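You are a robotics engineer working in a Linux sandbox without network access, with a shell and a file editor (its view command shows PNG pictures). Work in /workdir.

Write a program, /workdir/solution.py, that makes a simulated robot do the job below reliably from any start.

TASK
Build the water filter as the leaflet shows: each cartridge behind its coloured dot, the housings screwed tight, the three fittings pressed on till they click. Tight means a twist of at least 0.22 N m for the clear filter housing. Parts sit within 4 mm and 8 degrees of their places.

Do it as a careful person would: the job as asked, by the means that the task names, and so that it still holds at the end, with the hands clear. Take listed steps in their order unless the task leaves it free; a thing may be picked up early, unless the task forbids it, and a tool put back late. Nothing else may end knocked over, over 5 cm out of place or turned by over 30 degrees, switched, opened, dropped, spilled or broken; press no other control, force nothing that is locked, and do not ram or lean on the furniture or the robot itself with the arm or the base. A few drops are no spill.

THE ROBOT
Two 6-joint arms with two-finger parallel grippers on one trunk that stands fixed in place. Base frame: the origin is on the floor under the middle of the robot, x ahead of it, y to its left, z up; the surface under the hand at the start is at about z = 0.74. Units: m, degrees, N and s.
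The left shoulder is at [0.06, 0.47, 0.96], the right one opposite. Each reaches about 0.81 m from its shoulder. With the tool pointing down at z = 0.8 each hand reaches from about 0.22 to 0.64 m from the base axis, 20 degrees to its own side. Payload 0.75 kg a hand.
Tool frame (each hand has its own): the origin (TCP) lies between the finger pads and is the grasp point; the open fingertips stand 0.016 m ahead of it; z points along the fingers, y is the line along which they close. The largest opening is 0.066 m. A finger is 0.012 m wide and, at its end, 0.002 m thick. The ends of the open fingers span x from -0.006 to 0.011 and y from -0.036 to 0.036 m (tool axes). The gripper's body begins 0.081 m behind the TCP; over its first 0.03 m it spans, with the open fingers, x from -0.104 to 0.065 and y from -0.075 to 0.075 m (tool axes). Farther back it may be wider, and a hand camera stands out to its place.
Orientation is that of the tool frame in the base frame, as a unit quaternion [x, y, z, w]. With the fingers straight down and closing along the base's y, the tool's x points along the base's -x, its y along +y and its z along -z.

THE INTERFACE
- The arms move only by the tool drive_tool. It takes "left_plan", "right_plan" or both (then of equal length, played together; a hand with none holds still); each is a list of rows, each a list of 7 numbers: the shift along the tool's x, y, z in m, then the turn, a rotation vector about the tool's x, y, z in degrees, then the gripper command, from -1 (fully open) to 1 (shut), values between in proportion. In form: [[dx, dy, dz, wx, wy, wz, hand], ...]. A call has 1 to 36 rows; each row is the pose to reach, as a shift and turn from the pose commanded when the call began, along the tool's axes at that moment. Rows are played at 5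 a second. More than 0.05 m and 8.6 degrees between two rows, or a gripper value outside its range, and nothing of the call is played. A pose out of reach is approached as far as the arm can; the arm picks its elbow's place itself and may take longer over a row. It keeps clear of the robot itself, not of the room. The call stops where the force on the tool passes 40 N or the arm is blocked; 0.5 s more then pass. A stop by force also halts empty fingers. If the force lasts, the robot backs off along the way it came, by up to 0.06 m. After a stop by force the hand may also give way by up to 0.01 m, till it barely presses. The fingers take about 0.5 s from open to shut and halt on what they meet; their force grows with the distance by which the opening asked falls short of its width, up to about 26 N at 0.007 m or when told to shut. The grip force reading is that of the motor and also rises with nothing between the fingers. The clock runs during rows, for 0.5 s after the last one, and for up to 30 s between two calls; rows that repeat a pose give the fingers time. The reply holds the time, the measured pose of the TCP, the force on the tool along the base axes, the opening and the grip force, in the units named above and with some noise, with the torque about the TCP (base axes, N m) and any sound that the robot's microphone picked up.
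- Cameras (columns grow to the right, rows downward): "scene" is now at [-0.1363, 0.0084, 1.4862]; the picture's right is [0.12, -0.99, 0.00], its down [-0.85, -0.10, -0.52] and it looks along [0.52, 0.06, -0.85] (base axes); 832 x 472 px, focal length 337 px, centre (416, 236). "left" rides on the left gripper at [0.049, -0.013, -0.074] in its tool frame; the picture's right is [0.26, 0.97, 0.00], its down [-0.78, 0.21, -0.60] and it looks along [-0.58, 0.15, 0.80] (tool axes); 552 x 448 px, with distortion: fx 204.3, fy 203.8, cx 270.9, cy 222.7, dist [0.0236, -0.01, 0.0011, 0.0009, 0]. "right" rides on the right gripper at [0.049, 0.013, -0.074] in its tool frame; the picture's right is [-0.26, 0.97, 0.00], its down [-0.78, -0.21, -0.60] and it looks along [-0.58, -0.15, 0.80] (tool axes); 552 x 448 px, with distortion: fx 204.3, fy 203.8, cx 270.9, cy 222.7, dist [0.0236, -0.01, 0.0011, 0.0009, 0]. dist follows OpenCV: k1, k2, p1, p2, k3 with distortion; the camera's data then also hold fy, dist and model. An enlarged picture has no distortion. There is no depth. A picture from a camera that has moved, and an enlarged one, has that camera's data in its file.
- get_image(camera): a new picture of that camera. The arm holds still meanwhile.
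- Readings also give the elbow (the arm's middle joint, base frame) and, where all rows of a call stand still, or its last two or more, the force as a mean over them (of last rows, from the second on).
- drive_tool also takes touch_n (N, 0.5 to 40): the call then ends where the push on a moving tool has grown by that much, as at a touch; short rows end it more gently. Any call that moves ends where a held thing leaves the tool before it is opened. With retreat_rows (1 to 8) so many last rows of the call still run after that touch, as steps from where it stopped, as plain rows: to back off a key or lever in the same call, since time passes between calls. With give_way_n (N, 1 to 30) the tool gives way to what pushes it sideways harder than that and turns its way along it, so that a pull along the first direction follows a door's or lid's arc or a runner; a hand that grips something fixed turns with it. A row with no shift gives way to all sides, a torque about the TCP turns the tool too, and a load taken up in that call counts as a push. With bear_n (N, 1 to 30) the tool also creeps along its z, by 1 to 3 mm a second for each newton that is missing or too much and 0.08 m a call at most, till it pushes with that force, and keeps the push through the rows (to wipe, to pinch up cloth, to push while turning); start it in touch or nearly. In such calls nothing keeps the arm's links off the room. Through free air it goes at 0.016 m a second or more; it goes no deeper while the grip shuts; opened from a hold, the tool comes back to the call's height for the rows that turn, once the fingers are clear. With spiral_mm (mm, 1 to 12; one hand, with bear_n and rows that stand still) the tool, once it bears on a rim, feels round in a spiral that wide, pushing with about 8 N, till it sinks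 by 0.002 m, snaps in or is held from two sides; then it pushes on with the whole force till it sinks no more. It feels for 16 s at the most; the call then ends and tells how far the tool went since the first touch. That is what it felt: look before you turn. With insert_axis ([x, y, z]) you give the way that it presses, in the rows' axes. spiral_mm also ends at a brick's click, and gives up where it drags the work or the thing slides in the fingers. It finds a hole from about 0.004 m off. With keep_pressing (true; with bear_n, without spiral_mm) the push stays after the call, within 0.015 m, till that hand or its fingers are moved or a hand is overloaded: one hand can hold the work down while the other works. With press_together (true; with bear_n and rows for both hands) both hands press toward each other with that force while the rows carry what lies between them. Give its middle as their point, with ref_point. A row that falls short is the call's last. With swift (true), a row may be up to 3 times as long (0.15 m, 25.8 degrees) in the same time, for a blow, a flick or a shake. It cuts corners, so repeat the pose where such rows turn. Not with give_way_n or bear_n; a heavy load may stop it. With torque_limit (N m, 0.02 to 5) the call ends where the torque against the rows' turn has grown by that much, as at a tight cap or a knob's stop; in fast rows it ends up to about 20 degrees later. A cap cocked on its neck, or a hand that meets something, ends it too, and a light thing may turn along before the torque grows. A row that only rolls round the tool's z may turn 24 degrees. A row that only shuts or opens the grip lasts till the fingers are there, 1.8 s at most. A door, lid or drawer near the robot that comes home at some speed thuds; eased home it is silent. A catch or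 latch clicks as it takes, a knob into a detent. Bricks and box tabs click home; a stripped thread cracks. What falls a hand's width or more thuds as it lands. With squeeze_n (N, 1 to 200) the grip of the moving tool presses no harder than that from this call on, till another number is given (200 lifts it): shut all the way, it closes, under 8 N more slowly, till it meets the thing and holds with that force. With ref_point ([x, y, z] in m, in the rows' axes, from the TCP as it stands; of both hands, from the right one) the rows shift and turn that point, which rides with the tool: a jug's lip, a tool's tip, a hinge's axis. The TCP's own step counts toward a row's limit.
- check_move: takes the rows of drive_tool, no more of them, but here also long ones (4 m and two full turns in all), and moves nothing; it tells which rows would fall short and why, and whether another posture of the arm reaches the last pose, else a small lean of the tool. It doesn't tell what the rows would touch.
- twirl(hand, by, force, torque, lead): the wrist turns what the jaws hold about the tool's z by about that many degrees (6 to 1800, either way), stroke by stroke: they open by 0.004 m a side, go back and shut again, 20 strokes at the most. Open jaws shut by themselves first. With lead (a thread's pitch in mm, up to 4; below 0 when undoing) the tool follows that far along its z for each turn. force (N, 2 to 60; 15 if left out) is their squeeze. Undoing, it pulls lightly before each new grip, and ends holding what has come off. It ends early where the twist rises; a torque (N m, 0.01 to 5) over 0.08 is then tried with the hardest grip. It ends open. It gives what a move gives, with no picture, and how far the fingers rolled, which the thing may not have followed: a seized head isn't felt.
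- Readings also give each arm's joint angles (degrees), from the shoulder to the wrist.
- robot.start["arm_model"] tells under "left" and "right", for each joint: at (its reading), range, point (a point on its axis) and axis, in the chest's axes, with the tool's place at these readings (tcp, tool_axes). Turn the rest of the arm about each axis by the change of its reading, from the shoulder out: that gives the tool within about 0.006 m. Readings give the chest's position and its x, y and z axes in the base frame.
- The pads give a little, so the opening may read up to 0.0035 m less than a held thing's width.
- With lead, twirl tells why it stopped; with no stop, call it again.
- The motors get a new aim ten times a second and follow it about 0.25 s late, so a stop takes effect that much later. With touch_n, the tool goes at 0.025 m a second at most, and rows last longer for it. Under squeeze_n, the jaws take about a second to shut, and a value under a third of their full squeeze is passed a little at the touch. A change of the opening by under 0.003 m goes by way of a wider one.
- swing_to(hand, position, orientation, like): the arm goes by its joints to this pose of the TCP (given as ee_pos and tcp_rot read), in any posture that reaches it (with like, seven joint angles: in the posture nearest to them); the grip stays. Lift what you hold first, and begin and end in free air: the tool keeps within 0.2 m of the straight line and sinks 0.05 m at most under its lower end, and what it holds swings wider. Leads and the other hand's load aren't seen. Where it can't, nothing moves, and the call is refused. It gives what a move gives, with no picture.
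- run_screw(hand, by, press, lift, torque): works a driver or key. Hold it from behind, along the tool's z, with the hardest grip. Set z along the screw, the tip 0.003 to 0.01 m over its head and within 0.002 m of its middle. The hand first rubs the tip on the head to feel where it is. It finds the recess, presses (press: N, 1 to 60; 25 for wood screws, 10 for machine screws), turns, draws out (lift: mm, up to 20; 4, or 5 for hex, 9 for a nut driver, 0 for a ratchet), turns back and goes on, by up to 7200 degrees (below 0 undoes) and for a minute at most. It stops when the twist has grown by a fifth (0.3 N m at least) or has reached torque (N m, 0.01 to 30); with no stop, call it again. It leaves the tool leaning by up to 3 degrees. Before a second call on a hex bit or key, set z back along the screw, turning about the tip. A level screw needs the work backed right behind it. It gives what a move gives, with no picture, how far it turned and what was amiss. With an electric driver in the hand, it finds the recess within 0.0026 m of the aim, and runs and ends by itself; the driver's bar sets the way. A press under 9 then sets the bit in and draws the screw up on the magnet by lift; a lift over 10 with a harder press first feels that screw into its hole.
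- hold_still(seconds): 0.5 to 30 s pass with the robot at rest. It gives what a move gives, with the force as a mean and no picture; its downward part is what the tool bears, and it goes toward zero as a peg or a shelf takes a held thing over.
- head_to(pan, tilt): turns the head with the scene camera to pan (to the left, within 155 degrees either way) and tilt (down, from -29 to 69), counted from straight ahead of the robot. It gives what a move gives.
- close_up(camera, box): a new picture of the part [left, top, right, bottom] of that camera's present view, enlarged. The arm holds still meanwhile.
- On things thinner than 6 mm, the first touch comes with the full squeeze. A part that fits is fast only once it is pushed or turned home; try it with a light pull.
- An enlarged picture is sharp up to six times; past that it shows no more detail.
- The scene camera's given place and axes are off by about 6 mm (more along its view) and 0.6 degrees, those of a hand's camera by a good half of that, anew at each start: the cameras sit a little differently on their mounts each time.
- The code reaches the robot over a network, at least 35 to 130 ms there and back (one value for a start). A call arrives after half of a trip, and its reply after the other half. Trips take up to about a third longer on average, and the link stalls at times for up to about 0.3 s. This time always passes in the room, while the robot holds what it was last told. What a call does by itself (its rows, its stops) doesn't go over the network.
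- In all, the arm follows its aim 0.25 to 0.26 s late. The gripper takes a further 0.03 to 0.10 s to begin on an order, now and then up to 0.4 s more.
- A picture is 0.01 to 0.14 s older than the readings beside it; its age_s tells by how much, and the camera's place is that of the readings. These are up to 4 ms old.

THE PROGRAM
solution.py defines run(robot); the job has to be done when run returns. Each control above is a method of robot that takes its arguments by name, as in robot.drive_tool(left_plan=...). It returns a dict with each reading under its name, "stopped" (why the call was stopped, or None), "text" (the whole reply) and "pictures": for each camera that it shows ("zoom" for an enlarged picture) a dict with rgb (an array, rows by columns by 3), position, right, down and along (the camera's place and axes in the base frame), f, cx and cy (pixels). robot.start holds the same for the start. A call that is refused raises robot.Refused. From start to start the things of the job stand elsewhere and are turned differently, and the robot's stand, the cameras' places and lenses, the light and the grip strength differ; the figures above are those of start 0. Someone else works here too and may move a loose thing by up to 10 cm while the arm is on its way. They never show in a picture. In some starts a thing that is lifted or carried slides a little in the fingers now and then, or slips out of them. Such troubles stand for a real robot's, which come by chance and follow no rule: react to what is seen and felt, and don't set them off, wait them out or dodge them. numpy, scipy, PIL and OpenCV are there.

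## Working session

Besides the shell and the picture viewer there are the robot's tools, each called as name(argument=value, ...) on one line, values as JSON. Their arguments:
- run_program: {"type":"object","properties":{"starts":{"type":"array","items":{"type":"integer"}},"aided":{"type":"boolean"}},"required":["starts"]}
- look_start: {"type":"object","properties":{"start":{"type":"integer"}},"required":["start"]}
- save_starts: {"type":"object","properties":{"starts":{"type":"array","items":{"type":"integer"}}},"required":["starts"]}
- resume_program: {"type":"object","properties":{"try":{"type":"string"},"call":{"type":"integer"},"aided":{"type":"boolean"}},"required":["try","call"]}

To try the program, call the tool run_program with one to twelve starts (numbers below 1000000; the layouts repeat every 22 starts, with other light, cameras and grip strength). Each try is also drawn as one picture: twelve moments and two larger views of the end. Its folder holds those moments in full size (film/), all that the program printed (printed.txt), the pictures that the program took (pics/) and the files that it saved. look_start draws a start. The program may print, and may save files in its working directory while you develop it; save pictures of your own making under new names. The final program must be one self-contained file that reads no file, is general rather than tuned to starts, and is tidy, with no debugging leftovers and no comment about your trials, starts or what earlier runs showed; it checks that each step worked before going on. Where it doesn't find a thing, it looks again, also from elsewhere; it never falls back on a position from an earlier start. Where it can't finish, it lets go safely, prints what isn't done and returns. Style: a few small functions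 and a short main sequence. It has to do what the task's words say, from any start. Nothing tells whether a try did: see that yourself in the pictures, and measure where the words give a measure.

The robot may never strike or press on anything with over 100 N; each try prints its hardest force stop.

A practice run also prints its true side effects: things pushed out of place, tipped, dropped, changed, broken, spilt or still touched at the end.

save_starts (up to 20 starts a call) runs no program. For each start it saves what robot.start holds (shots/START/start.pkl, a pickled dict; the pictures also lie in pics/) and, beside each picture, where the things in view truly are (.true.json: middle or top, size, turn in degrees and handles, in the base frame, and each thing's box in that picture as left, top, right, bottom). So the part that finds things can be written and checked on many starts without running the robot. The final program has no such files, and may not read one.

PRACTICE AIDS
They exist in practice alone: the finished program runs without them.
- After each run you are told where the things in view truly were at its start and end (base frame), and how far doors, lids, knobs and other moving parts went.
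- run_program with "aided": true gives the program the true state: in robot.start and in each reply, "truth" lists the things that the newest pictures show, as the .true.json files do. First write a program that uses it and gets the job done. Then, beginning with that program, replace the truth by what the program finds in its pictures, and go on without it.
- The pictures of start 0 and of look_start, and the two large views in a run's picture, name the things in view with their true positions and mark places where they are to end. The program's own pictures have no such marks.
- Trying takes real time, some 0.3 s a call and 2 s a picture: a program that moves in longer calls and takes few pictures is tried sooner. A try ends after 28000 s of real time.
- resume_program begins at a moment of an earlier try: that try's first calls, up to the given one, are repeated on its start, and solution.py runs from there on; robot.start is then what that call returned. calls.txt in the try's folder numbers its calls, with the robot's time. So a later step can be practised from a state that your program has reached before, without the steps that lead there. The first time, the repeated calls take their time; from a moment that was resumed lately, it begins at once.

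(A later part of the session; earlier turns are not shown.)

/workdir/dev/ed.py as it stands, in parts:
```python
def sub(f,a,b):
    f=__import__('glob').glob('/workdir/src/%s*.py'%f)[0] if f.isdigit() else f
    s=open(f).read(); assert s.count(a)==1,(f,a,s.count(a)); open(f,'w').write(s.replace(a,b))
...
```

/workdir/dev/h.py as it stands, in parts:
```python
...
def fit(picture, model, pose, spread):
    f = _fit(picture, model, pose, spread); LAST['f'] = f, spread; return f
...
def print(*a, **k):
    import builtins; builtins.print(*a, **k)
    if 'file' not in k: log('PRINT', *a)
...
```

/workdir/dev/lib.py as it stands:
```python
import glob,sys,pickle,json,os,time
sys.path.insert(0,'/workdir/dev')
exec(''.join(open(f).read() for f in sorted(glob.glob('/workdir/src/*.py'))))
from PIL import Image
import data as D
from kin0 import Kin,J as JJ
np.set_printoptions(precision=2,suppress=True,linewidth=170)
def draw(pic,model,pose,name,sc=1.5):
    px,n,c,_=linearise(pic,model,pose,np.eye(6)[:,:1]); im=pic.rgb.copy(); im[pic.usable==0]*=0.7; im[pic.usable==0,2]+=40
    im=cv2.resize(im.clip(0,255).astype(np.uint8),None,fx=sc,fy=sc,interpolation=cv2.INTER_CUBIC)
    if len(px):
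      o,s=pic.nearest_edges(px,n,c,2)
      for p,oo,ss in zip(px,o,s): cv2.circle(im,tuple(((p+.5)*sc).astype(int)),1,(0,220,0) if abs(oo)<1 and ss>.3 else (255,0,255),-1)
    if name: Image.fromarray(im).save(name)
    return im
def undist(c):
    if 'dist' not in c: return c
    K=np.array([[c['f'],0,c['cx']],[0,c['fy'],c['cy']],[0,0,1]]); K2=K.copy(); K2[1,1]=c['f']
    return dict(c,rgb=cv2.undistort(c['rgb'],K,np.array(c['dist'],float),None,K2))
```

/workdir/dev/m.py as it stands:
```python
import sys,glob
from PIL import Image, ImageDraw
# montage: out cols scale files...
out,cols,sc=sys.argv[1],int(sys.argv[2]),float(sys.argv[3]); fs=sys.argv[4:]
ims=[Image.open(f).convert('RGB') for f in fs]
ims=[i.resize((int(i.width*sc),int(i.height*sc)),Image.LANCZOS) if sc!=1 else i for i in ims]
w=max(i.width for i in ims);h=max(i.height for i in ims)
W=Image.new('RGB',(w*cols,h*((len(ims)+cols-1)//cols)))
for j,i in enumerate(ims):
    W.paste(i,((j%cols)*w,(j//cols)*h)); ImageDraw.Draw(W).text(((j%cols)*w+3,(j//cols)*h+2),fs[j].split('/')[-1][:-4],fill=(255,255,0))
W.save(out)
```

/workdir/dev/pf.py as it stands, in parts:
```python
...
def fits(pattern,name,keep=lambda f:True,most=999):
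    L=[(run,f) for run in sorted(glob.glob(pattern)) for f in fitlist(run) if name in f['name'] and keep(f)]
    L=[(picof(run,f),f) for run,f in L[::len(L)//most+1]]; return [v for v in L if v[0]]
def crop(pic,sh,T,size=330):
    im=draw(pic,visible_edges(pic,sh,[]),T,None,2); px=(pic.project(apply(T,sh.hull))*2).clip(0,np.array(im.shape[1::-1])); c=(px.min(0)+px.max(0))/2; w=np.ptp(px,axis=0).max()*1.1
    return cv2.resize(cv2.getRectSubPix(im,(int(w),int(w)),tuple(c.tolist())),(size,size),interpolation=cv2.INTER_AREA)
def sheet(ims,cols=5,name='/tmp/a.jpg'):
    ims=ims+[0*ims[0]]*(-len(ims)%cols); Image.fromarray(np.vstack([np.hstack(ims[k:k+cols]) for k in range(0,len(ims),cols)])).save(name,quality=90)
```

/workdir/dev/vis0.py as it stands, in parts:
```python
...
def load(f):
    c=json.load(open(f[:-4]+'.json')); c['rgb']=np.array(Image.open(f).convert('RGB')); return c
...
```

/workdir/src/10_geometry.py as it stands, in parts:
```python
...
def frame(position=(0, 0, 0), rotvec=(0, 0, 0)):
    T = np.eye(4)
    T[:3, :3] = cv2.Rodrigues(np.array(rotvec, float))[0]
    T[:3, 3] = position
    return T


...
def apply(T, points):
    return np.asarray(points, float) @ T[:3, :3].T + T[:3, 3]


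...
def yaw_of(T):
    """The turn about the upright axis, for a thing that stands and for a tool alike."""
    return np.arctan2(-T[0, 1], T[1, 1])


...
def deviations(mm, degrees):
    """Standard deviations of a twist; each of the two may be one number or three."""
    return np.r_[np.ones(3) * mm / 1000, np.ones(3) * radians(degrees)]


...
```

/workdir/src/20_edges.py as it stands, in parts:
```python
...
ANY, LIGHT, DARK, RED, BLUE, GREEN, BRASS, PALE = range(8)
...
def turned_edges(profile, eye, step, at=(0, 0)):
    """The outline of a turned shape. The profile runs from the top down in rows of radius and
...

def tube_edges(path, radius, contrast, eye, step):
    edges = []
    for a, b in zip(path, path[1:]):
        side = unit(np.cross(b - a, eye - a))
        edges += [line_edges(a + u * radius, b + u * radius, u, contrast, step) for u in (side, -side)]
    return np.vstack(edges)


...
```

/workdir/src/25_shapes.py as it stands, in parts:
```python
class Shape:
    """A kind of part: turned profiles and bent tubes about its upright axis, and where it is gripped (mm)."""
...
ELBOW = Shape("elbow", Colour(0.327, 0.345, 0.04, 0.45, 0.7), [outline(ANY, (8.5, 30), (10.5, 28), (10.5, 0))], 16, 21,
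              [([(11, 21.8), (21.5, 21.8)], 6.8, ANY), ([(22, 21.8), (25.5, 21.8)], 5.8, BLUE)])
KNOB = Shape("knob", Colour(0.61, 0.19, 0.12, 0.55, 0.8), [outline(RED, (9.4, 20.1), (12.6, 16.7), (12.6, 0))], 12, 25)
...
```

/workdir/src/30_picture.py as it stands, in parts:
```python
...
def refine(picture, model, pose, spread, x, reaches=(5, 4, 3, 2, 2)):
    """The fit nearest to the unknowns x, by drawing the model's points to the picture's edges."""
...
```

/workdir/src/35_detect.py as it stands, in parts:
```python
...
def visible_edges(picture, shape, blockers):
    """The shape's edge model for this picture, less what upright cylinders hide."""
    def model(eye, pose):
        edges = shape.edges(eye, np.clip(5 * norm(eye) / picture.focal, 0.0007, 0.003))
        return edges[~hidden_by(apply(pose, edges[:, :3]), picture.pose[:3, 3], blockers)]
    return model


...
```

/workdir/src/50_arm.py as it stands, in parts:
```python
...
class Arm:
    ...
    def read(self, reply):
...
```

```bash
cd /workdir && awk -F'[# ]' '($2>=197 && $2<=230)' runs/022_start7/log.txt | grep -v judge | cut -c1-200; echo; awk -F'[# ]' '($2>=615 && $2<=670)|| ($2>=738 && $2<=750) || ($2>=912 && $2<=1015)' runs/022_start7/log.txt | grep -v judge | cut -c1-200; sed -n '208,222p' runs/022_start7/calls.txt
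```

```text
#197 PLAN ring direct left [ 35. 340. 310.] [358.  238.8 740. ] pick cost 4.1 of 9.0
#201   fit49 left ring OK q0.57 n341 chi0.7 [-2.4  0.3  0.3 -0.2  0.  -0. ]
#203   fit50 left ring OK q0.52 n427 chi0.4 [ 0.3  0.1 -0.3 -0.  -0.1 -0. ]
#208   lower x5 [0.3 0.8 0.2] [-46.  34. 129. -44. -22.  23.]
#211   fit51 left ring OK q0.45 n361 chi2.4 [ 0.4  0.1  1.6 -0.9  0.1  0. ]
#212 in hand [ 5.   0.  14.1] 0.0568
#214 PRINT setback: it found no way there; nothing moved
#216 PRINT setback: it found no way there; nothing moved
#220   fit52 left ring OK q0.45 n366 chi0.4 [ 0.1 -0.1  0.4  0.  -0.2  0. ]
#223   bear 2 foot in base [-121.6  197.3    4.4]
#224   sunk [-120.7  197.5    1.4] [-6.9  6.6 12.7] 0.0568
#230 PLAN ring direct left [ 35.  50. 240.] [307.4 192.9 740. ] pick cost 2.6 of 7.5

#615 PLAN housing direct right [ 40. 110. 310.] [ 449.2 -300.9  740. ] pick cost 0.7 of 6.0
#619   fit144 right housing OK q0.46 n125 chi1.1 [-1.2  3.4 -1.3 -0.1 -0.1 -0. ]
#621   fit145 right housing OK q0.45 n149 chi0.7 [ 0.5 -0.1 -0.1 -0.1 -0.2 -0. ]
#622   lower x1 [-0.2 -0.1  0.2] [   6.   40.   88.   42.   68. -126.]
#624   fit146 right housing OK q0.47 n149 chi0.5 [ 0.3 -0.3 -0.  -0.3 -0.1 -0. ]
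#625 in hand [ 3.3 -0.2 11.7] 0.0535
#631   fit147 right base BAD q0.00 n0 chi0.0 [-0.  0.  0.  0.  0.  0.]
#632   fit148 right housing OK q0.35 n150 chi2.5 [-1.   2.2  0.8  1.1  0.6  0. ]
#637   fit149 right base BAD q0.00 n0 chi0.0 [ 0. -0.  0.  0.  0.  0.]
#638   fit150 right housing OK q0.52 n153 chi1.4 [-0.6  1.4 -0.1  1.   0.4  0. ]
#642   lower x4 [ 0.  -0.6 -1. ] [ 54.  59.  42.   6.  40. -10.]
#642   bear 6 foot in base [22.  82.4 46. ]
#643     drive_tool ['the right tool went since the first touch: [-0.0014, 0.0007, -0.002]', 'stopped in row 6 (right hand): sank C=M']
#643   sunk [24.2 87.7 39.6] [-1.7 -2.5 -3.6] 0.0534
#646   fit151 right base BAD q0.00 n0 chi0.0 [0. 0. 0. 0. 0. 0.]
#647   fit152 right housing OK q0.63 n128 chi2.4 [ 1.2 -4.  -0.6 -1.5 -0.4  0.1]
#647   sits [-1.5  2.  -0.3  0.2  0.1 -0. ]
#648   truth [('water', 0.437, 0.008, 0.767, -87.0, 0), ('clear', 0.455, 0.092, 0.842, 26.0, 0), ('clear', 0.459, 0.009, 0.836, 117.0, 0)]
#648 STEP 12 screw housing real 1989 s
#648 STROKES left 0.0 [320. 220.]
#655   fit153 left housing OK q0.51 n256 chi0.7 [-0.2  0.4 -0.9 -0.1  0.1 -0.1]
#660   stroke 99 sum 99 False [(0.437, 0.008, 0.767, -87.0, 0), (0.455, 0.092, 0.842, -73.0, 0)]
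#662   fit154 left housing OK q0.53 n249 chi0.4 [-0.7  0.1 -0.2 -0.1  0.1  0. ]
#667   stroke 99 sum 199 False [(0.437, 0.008, 0.767, -87.0, 0), (0.455, 0.092, 0.841, -173.0, 0)]
#669   fit155 left housing OK q0.54 n248 chi0.5 [ 0.2  0.  -0.6 -0.1  0.  -0. ]
#738     drive_tool ['stopped in row 3 (left hand): the torque grew by the amount asked C=M']
#740   stroke 2 sum 1085 True [(0.437, 0.008, 0.767, -87.0, 0), (0.455, 0.092, 0.836, 17.0, 0)]
#742   fit165 left housing OK q0.53 n242 chi0.4 [-0.  -0.2 -0.3 -0.1  0.   0. ]
#745     drive_tool ['stopped in row 3 (left hand): the torque grew by the amount asked C=M']
#747   stroke 2 sum 1087 True [(0.437, 0.008, 0.767, -87.0, 0), (0.455, 0.092, 0.836, 15.0, 0)]
#749   truth [('water', 0.437, 0.008, 0.767, -87.0, 0), ('clear', 0.455, 0.092, 0.836, 15.0, 0), ('clear', 0.459, 0.009, 0.836, 117.0, 0)]
#749 STEP 13 install housing real 2353 s
#912 PLAN elbow direct right [ 40. 300. 102.] [ 473.2 -294.   740. ] pick cost 0.8 of 9.7
#916   fit192 right elbow OK q0.52 n149 chi0.8 [-0.9  0.  -0.5 -0.3  0.2  1.6]
#918   fit193 right elbow OK q0.47 n186 chi0.8 [ 0.2 -0.5 -0.3 -0.1  0.   1.2]
#922   lower x4 [-1.  -0.6  0.1] [ 40.  54.  83. -46.  60. 129.]
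#924   fit194 right elbow OK q0.36 n102 chi1.4 [ 1.1 -1.   0.7  0.1 -0.5 -0.1]
#925 in hand [ 1.8  0.4 11.6] 0.0196
#929   fit195 right base OK q0.37 n61 chi0.9 [ 1.4  0.4  1.2 -0.1 -0.1 -0.6]
#930   fit196 right elbow OK q0.54 n102 chi1.4 [ 0.3 -1.3 -0.5  1.   0.3  0. ]
#932   fit197 right base OK q0.21 n83 chi0.5 [-0.  -0.3  0.3 -0.   0.  -0. ]
#933   fit198 right elbow OK q0.54 n102 chi0.2 [-0.  -0.1 -0.  -0.3  0.2 -0.1]
#937   lower x4 [-0.9  0.1  0.6] [ 66.  63.  54. -37.  31.  53.]
#937   bear 12 foot in base [-42.9 100.1  44.6]
#938     drive_tool ['the right tool went since the first touch: [-0.0041, -0.0032, -0.0005]', 'heard: snap', 'stopped in row 6 (right hand): sank C=M']
#938   sunk [-45.6  98.7  27.5] [-1.8 -2.6  2.4] 0.0198
#941   fit199 right base OK q0.36 n50 chi1.4 [ 0.3 -1.4  0.3 -0.2 -0.1  0.6]
#942   fit200 right elbow OK q0.46 n181 chi1.4 [-1.1  1.2  0.9  0.7  1.  -2. ]
#942 PRINT setback: the elbow does not sit right
#947 PLAN elbow direct left [40. 40.  2.] [384.8 102.3 768.1] pick cost 1.2 of 9.5
#951   fit201 left elbow OK q0.36 n145 chi0.8 [-1.9 -0.4 -0.1 -0.3  0.1 -0.3]
#953   fit202 left elbow OK q0.43 n182 chi0.5 [-0.7  0.1  0.3  0.1  0.1  0.1]
#956   lower x3 [-0.1  0.7 -1.9] [ -64.   58.   67.   41.   71. -121.]
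#958   fit203 left elbow OK q0.43 n117 chi0.9 [ 0.5 -0.3 -0.6  0.  -0.1  0.4]
#959     drive_tool ['heard: pop']
#959 in hand [ 2.6  0.2 10.4] 0.0198
#963   fit204 left base OK q0.36 n85 chi1.7 [-1.9 -1.4 -0.7 -0.1 -0.   0.4]
#964   fit205 left elbow OK q0.53 n110 chi1.1 [ 0.7 -0.9 -0.2  0.2  0.7  0.2]
#966   fit206 left base OK q0.28 n90 chi0.5 [-0.2  0.1  0.2  0.  -0.   0.1]
#967   fit207 left elbow OK q0.51 n113 chi0.3 [ 0.1 -0.1 -0.  -0.1 -0.   0.6]
#974   lower x7 [ 1.2 -0.3 -0.2] [ -64.   57.   65.   40.   73. -120.]
#974   bear 12 foot in base [-40.8  99.7  43.8]
#975     drive_tool ['the left tool went since the first touch: [-0.0016, 0.0, -0.0096]', 'heard: snap', 'stopped in row 6 (left hand): sank C=M']
#975   sunk [-42.1  99.7  27.9] [-0.6  1.6  0.6] 0.0199
#978   fit208 left base OK q0.39 n29 chi1.0 [ 1.1 -1.   0.4 -0.1 -0.1 -0.1]
#979   fit209 left elbow OK q0.42 n169 chi1.0 [-0.6  1.5  0.2  0.6  0.2  0.8]
#979   sits [-0.3  2.6  0.   0.1  0.   0. ]
#980   truth [('water', 0.433, 0.005, 0.767, -88.0, 0), ('grey ', 0.389, 0.11, 0.783, -106.0, 0)]
#980 STEP 16 install knob real 3028 s
#984 PLAN knob direct right [ 35. 150. 200.] [ 311.  -285.7  740. ] pick cost 1.3 of 4.5
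#988   fit210 right knob OK q0.55 n147 chi0.9 [-1.7  2.3 -1.   0.1 -0.1  0. ]
#990   fit211 right knob OK q0.56 n171 chi0.6 [-0.3 -0.2  0.4 -0.  -0.1 -0. ]
#993   lower x3 [-0.4 -0.5 -0.6] [  20.   44.  103.   31.   59. -154.]
#995   fit212 right knob OK q0.64 n114 chi0.7 [ 0.3 -0.  -0.3 -0.1 -0.4  0. ]
#996 in hand [ 2.1 -0.2 11.2] 0.0238
#1000   fit213 right base OK q0.30 n115 chi1.1 [-1.5 -0.4  0.4  0.3  0.  -0.3]
#1001   fit214 right knob OK q0.60 n116 chi0.7 [ 0.6 -0.2  0.1  0.1 -0.5 -0. ]
#1003   fit215 right base OK q0.24 n104 chi0.7 [-0.3 -0.1  0.   0.1 -0.  -0. ]
#1004   fit216 right knob OK q0.65 n114 chi0.6 [-0.4  0.2 -0.1  0.2  0.8 -0. ]
#1009   lower x5 [ 0.2 -0.8 -0.2] [ 65.  55.  69. -43.  54. 100.]
#1009   bear 12 foot in base [-41.9 -40.8  43.8]
#1010     drive_tool ['the right tool went since the first touch: [-0.0004, -0.0002, -0.001]', 'heard: snap', 'stopped in row 6 (right hand): sank C=M']
#1010   sunk [-41.6 -40.2  27.8] [-1.7 -2.7  0.7] 0.0238
#1013   fit217 right base OK q0.32 n94 chi0.7 [-0.   0.4  0.6  0.2 -0.  -0.1]
#1014   fit218 right knob OK q0.56 n161 chi0.8 [ 0.4 -0.1 -0.9 -0.6 -0.6 -0. ]
#1014   sits [ 0.1  0.6 -1.3 -0.  -0.3  0. ]
#1015   truth [('water', 0.433, 0.005, 0.767, -88.0, 0), ('red f', 0.393, -0.037, 0.778, 84.0, 0)]
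#1015 STEP 17 install spout real 3102 s
208 328.5 s drive_tool
209 330.3 s drive_tool
210 331.8 s drive_tool
211 331.9 s close_up
212 334.9 s drive_tool
213 337.1 s drive_tool
214 338.0 s drive_tool
215 339.0 s drive_tool
216 340.1 s swing_to
217 343.5 s drive_tool
218 343.6 s close_up
219 346.1 s drive_tool
220 347.9 s drive_tool
221 350.0 s drive_tool
222 351.8 s drive_tool
```

```bash
cd /workdir && python3 dev/m.py /tmp/a.png 4 0.5 runs/022_start7/fit19[2-9]*.jpg runs/022_start7/fit20[0-9]*.jpg runs/022_start7/fit21[35]*.jpg && python3 -c "
from PIL import Image; print(Image.open('/tmp/a.png').size, Image.open('runs/022_start7/fit195_base.jpg').size)"; cat dev/pf.py; cat dev/t9.py; ls runs/022_start7/pics | head -5; ls runs/022_start7/pics | wc -l
```

```text
(1104, 1120) (552, 449)
exec(open('dev/sv.py').read())
INDEX={}
def picfile(run,f):
    if run not in INDEX: INDEX[run]=[(int(os.path.basename(j).split('_')[0]),j[:-5]+'.png',json.load(open(j))) for j in glob.glob(run+'/pics/*_zoom.json')]
    c=[(abs(n-f['call']),p) for n,p,d in INDEX[run] if abs(d['f']-f['f'])<.06 and abs(d['cx']-f['c'][0])<.06 and abs(d['cy']-f['c'][1])<.06]
    return min(c)[1] if c else None
def picof(run,f):
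    p=picfile(run,f)
    if p is None: return None
    pic=Picture(loadpic(p),f['cam']); pic.usable=np.unpackbits(f['usable'])[:pic.usable.size].reshape(pic.usable.shape); return pic
def fitlist(run): return pickle.load(open(run+'/log.pkl','rb'))[0]
def fits(pattern,name,keep=lambda f:True,most=999):
    L=[(run,f) for run in sorted(glob.glob(pattern)) for f in fitlist(run) if name in f['name'] and keep(f)]
    L=[(picof(run,f),f) for run,f in L[::len(L)//most+1]]; return [v for v in L if v[0]]
def crop(pic,sh,T,size=330):
    im=draw(pic,visible_edges(pic,sh,[]),T,None,2); px=(pic.project(apply(T,sh.hull))*2).clip(0,np.array(im.shape[1::-1])); c=(px.min(0)+px.max(0))/2; w=np.ptp(px,axis=0).max()*1.1
    return cv2.resize(cv2.getRectSubPix(im,(int(w),int(w)),tuple(c.tolist())),(size,size),interpolation=cv2.INTER_AREA)
def sheet(ims,cols=5,name='/tmp/a.jpg'):
    ims=ims+[0*ims[0]]*(-len(ims)%cols); Image.fromarray(np.vstack([np.hstack(ims[k:k+cols]) for k in range(0,len(ims),cols)])).save(name,quality=90)
src=open('dev/t5.py').read(); exec(src[:src.index('def scene_views')])
def tune(make,p,pattern,steps=(.4,.2,.1)):
    name=make(p).name; V=[v for v in fits(pattern,name) if v[1]['camera']!='scene' and v[1]['q']>.15][-24:]; p=np.array(p,float)
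    def merit(p):
        sh=make(p); return np.mean([refine(pic,visible_edges(pic,sh,[]),f['pose'],f['spread'],np.zeros(6),(3,2,2)).quality for pic,f in V])
    best=first=merit(p)
    for st in steps:
        for k in range(len(p)):
            for s in (st,-st):
                moved=False
                while True:
                    r=p.copy(); r[k]+=s; m=merit(r)
                    if m<=best+1e-3: break
                    p,best,moved=r,m,True
                if moved: break
    print(name,len(V),p,'%.3f -> %.3f'%(first,best),flush=True)
if __name__=='__main__':
  P='runs/0[12][90]*'
  if sys.argv[1]=='a':
    tune(ring,[28.9,24,.6,.6],P,(.1,.05)); tune(knob,[12.4,17.7,10.2,20.1],P); tune(cap,[14,9.7,11.9,12],P); tune(elbow,[10.3,28,8.5,21.8,6.8,21.5,5.8],P)
  else:
    tune(housing,[27.7,122,24.8,28.5,17.3],P); tune(cart,[17.3,94,16.3,95.3,5.7,4.2,100],P); tune(spout,[15,19.5,9.5,24.3,4,3,122,12,132,27,136,40,135.5,50,132.5,111,56,102],P,(1,.4))
000_left.json
000_left.png
000_right.json
000_right.png
000_scene.json
970
```

View /tmp/a.png

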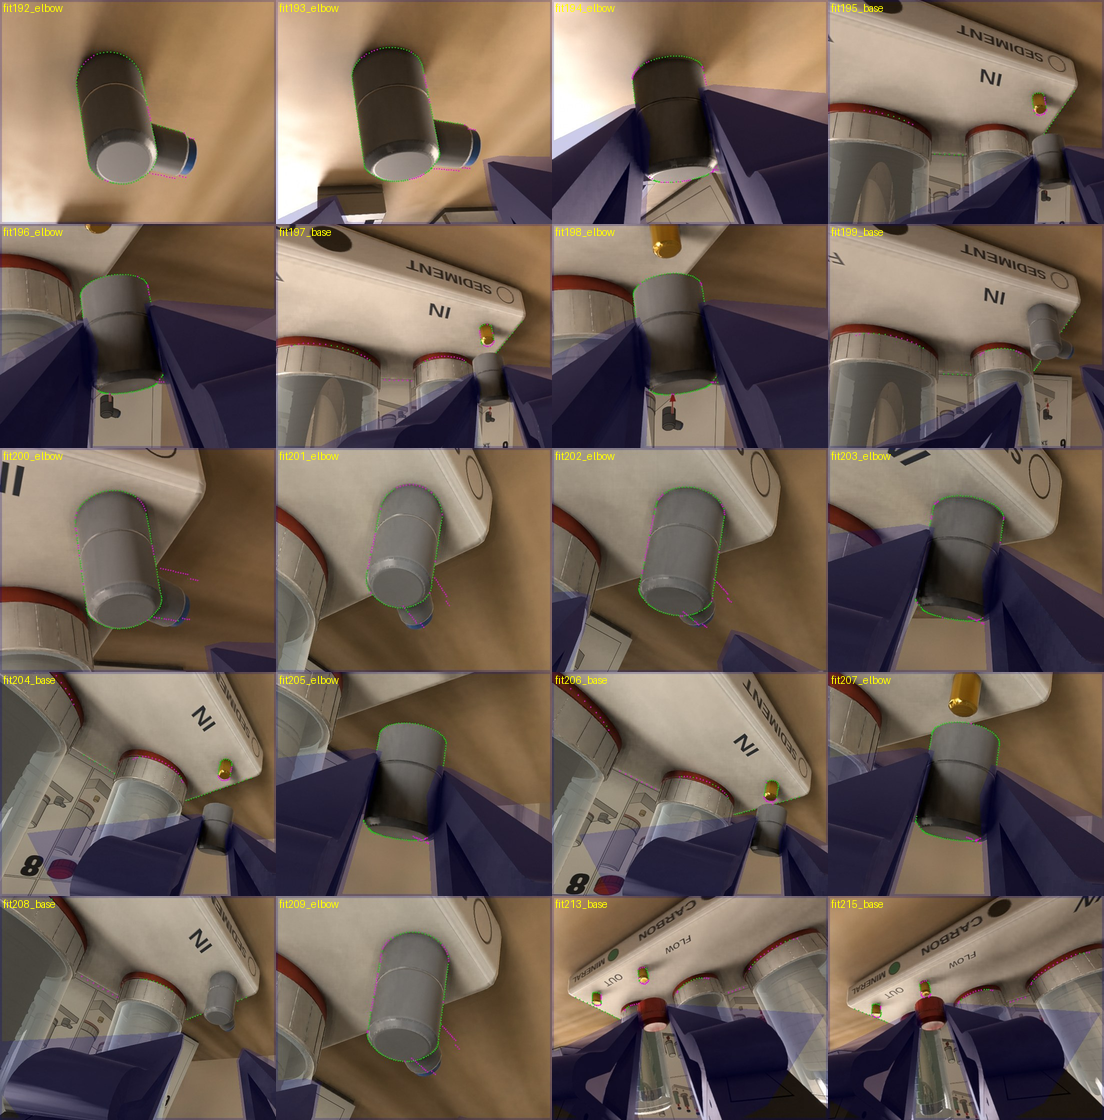

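```bash
cd /workdir && cat dev/leaf.py | head -30; ls pics | head; python3 dev/m.py /tmp/a.png 3 0.8 runs/022_start7/fit21[018]_knob.jpg runs/022_start7/fit19[23]_elbow.jpg runs/022_start7/fit200_elbow.jpg; python3 - <<'E'
import json
t=json.load(open('shots/0/pics/000_scene.true.json'))
print([x for x in (t if isinstance(t,list) else t['things']) if any(k in x['name'] for k in ('knob','elbow','spout','base'))])
E
```

```text
exec(open('dev/lib.py').read())
ims=[]
for i in [0,1,2,3,5,7,8,9,10,17,18,14]:
    s=pickle.load(open(f'shots/{i}/start.pkl','rb')); c=s['pictures']['scene']; t=json.load(open(f'shots/{i}/pics/000_scene.true.json'))['things']
    b=[x for x in t if 'base' in x['name']][0]['centre']; p=Picture(c,camera_pose(c))
    X,Y=np.meshgrid(np.arange(0.85,0.15,-0.0022),np.arange(0.55,-0.8,-0.0022),indexing='ij')
    px=p.project(np.dstack([X,Y,X*0+.74])).astype(np.float32); im=cv2.remap(c['rgb'],px,None,cv2.INTER_CUBIC)
    f=lambda x,y:(int((0.55-y)/.0022),int((0.85-x)/.0022))
    cv2.line(im,f(b[0]+.075,b[1]+.21),f(b[0]+.075,b[1]-.21),(0,255,0),1)
    for x in t: cv2.circle(im,f(*x['centre'][:2]),2,(0,255,255),-1)
    cv2.putText(im,str(i),(5,20),0,.7,(255,255,0),2); ims.append(im)
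Image.fromarray(np.vstack([np.hstack(ims[k:k+3]) for k in range(0,12,3)])).save('/tmp/m.png')
a.png
all0.png
all1.png
b.png
e_0_029.png
e_0_035.png
e_0_041.png
e_0_047.png
e_0_053.png
e_0_059.png
[{'name': 'water filter base', 'centre': [0.507, 0.076, 0.767], 'size': [0.25, 0.12, 0.055], 'yaw': -89.0, 'tilt': 0, 'foot_top_z': [0.74, 0.795], 'box': [370, 152, 462, 196]}, {'name': 'grey inlet elbow', 'centre': [0.382, 0.153, 0.755], 'size': [0.036, 0.021, 0.03], 'yaw': 144.0, 'tilt': 0, 'foot_top_z': [0.74, 0.77], 'box': [377, 199, 389, 214]}, {'name': 'red flow knob', 'centre': [0.386, -0.186, 0.75], 'size': [0.025, 0.025, 0.02], 'yaw': -17.0, 'tilt': 0, 'foot_top_z': [0.74, 0.76], 'box': [504, 214, 515, 225]}, {'name': 'swan neck spout', 'centre': [0.3, -0.173, 0.81], 'size': [0.075, 0.03, 0.14], 'yaw': -85.0, 'tilt': 0, 'foot_top_z': [0.74, 0.88], 'box': [490, 218, 535, 254]}]
```

View /tmp/a.png

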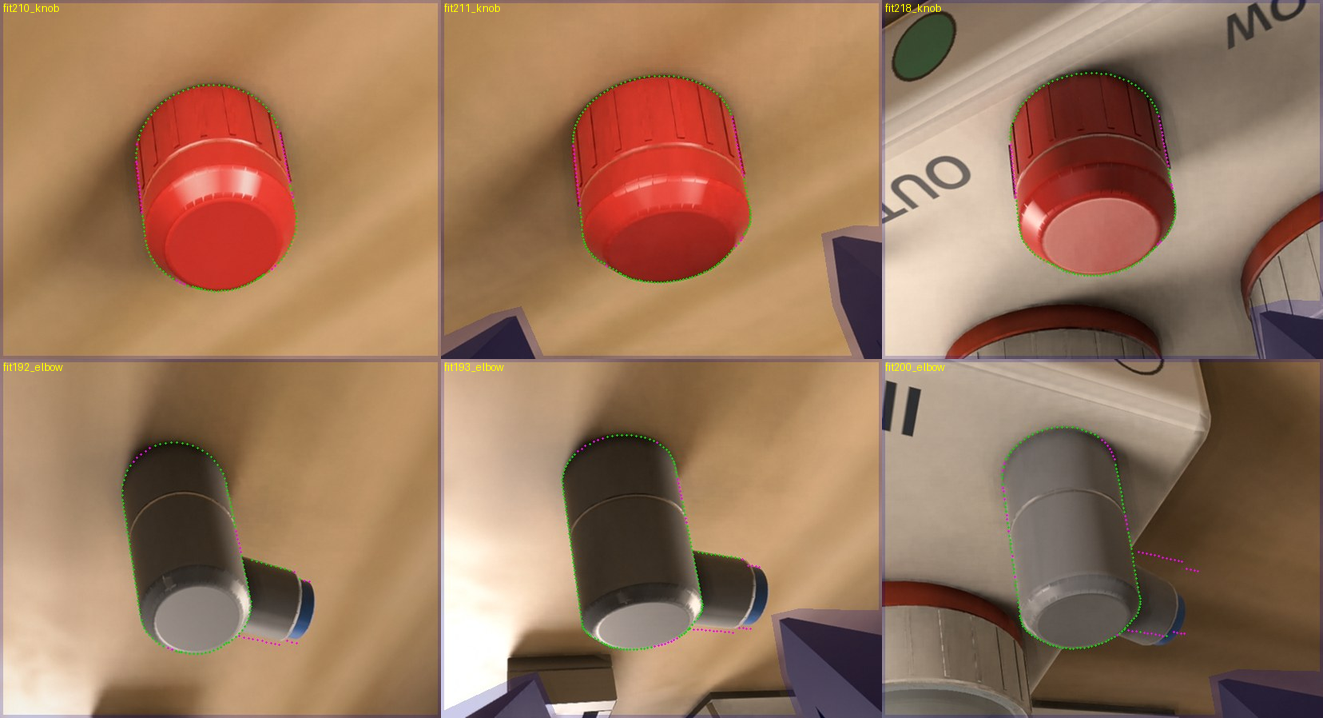

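```bash
cd /workdir && cat dev/ed.py && cp -r src /tmp/src_022 && python3 - <<'E'
exec(open('dev/ed.py').read())
# tube ends and moved edges
sub('20','''def tube_edges(path, radius, contrast, eye, step):
    edges = []
    for a, b in zip(path, path[1:]):
''','''def moved_edges(model, T, eye):
    """The edges of a model whose own frame lies at T."""
    edges = model(apply(inv(T), eye))
    return np.c_[apply(T, edges[:, :3]), edges[:, 3:6] @ T[:3, :3].T, edges[:, 6:9] @ T[:3, :3].T, edges[:, 9]]


def tube_edges(path, radius, contrast, eye, step):
    """The outline of a tube that bends in the x-z plane, with that of its open end."""
    end = frame(path[-1], (0, np.arctan2(*(path[-1] - path[-2])[::2]), 0))
    rim = [(radius * 1000, 0, contrast, None), (radius * 1000, -0.01, None, None)]
    edges = [moved_edges(lambda eye: turned_edges(rim, eye, step), end, eye)]
    for a, b in zip(path, path[1:]):
''')
sub('25','''[([(11, 21.8), (21.5, 21.8)], 6.8, ANY), ([(22, 21.8), (25.5, 21.8)], 5.8, BLUE)])''','''[([(11, 21.8), (22.3, 21.8)], 6.0, ANY), ([(22.5, 21.8), (25.5, 21.8)], 5.3, BLUE)])''')
E
cat > dev/t11.py <<'E'
exec(open('dev/pf.py').read())
def elbow(p): return Shape("elbow", ELBOW.colour, ELBOW.profiles, 16, 21, [([(11, p[0]), (p[1], p[0])], p[2], ANY), ([(p[1]+.2, p[0]), (p[3], p[0])], p[4], BLUE)])
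V=[v for v in fits('runs/0[12][92]*','elbow') if v[1]['camera']!='scene']
print(len(V))
S=np.diag(deviations(np.array([1,1,1]),np.array([.5,.5,10])))
def go(sh): return [fit(pic,visible_edges(pic,sh,[]),f['pose'],S) for pic,f in V]
p=np.array([21.8,22.3,6,25.5,5.3]); F=go(elbow(p))
def merit(p):
    sh=elbow(p); return np.mean([refine(pic,visible_edges(pic,sh,[]),g.pose,S*.3,np.zeros(6),(3,2,2)).quality for (pic,f),g in zip(V,F)])
best=first=merit(p)
for st in (.4,.2,.1):
    for k in range(5):
        for s in (st,-st):
            while True:
                r=p.copy(); r[k]+=s; m=merit(r)
                if m<=best+5e-4: break
                p,best=r,m
print(p,first,best); sh=elbow(p); F=go(sh)
for (pic,f),g in zip(V,F): print(f['n'],'%.2f -> %.2f'%(f['q'],g.quality),np.degrees(yaw_of(f['pose'])).round(1),np.degrees(yaw_of(g.pose)).round(1))
sheet([crop(pic,sh,g.pose,220) for (pic,f),g in zip(V,F)],6)
E
python3 dev/t11.py
```

```text
def sub(f,a,b):
    f=__import__('glob').glob('/workdir/src/%s*.py'%f)[0] if f.isdigit() else f
    s=open(f).read(); assert s.count(a)==1,(f,a,s.count(a)); open(f,'w').write(s.replace(a,b))
def between(f,a,b,new):
    f=__import__('glob').glob('/workdir/src/%s*.py'%f)[0] if f.isdigit() else f
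    s=open(f).read(); i=s.index(a); j=s.index(b,i) if b else len(s); open(f,'w').write(s[:i]+new+s[j:])
32
[21.4 21.8  6.4 25.4  5.3] 0.3805855264888181 0.4048484463195051
25 0.28 -> 0.36 81.5 82.8
26 0.24 -> 0.34 81.3 82.9
27 0.27 -> 0.32 81.3 82.5
28 0.26 -> 0.30 81.3 82.4
29 0.20 -> 0.34 81.2 82.3
30 0.24 -> 0.32 81.0 83.0
31 0.31 -> 0.46 80.9 82.3
32 0.30 -> 0.40 80.9 82.7
29 0.34 -> 0.37 -70.8 -70.8
30 0.35 -> 0.40 -70.7 -72.0
31 0.27 -> 0.42 -70.6 -71.9
32 0.21 -> 0.41 -70.7 -72.2
33 0.24 -> 0.37 -70.4 -70.7
34 0.26 -> 0.39 -70.5 -70.3
35 0.42 -> 0.39 -70.4 -71.2
36 0.42 -> 0.38 -70.4 -71.6
188 0.55 -> 0.50 27.8 29.0
189 0.55 -> 0.50 27.9 29.1
190 0.42 -> 0.32 27.9 29.0
191 0.52 -> 0.42 -9.7 -9.3
192 0.52 -> 0.45 -8.2 -7.7
193 0.47 -> 0.40 -7.0 -6.9
194 0.36 -> 0.38 -7.2 -8.8
196 0.54 -> 0.55 91.7 91.9
198 0.54 -> 0.54 90.7 86.8
200 0.46 -> 0.42 89.0 73.9
201 0.36 -> 0.35 88.8 73.2
202 0.43 -> 0.41 88.9 72.0
203 0.43 -> 0.43 89.3 88.4
205 0.53 -> 0.54 91.8 91.0
207 0.51 -> 0.51 92.5 89.2
209 0.42 -> 0.40 92.1 73.8
```

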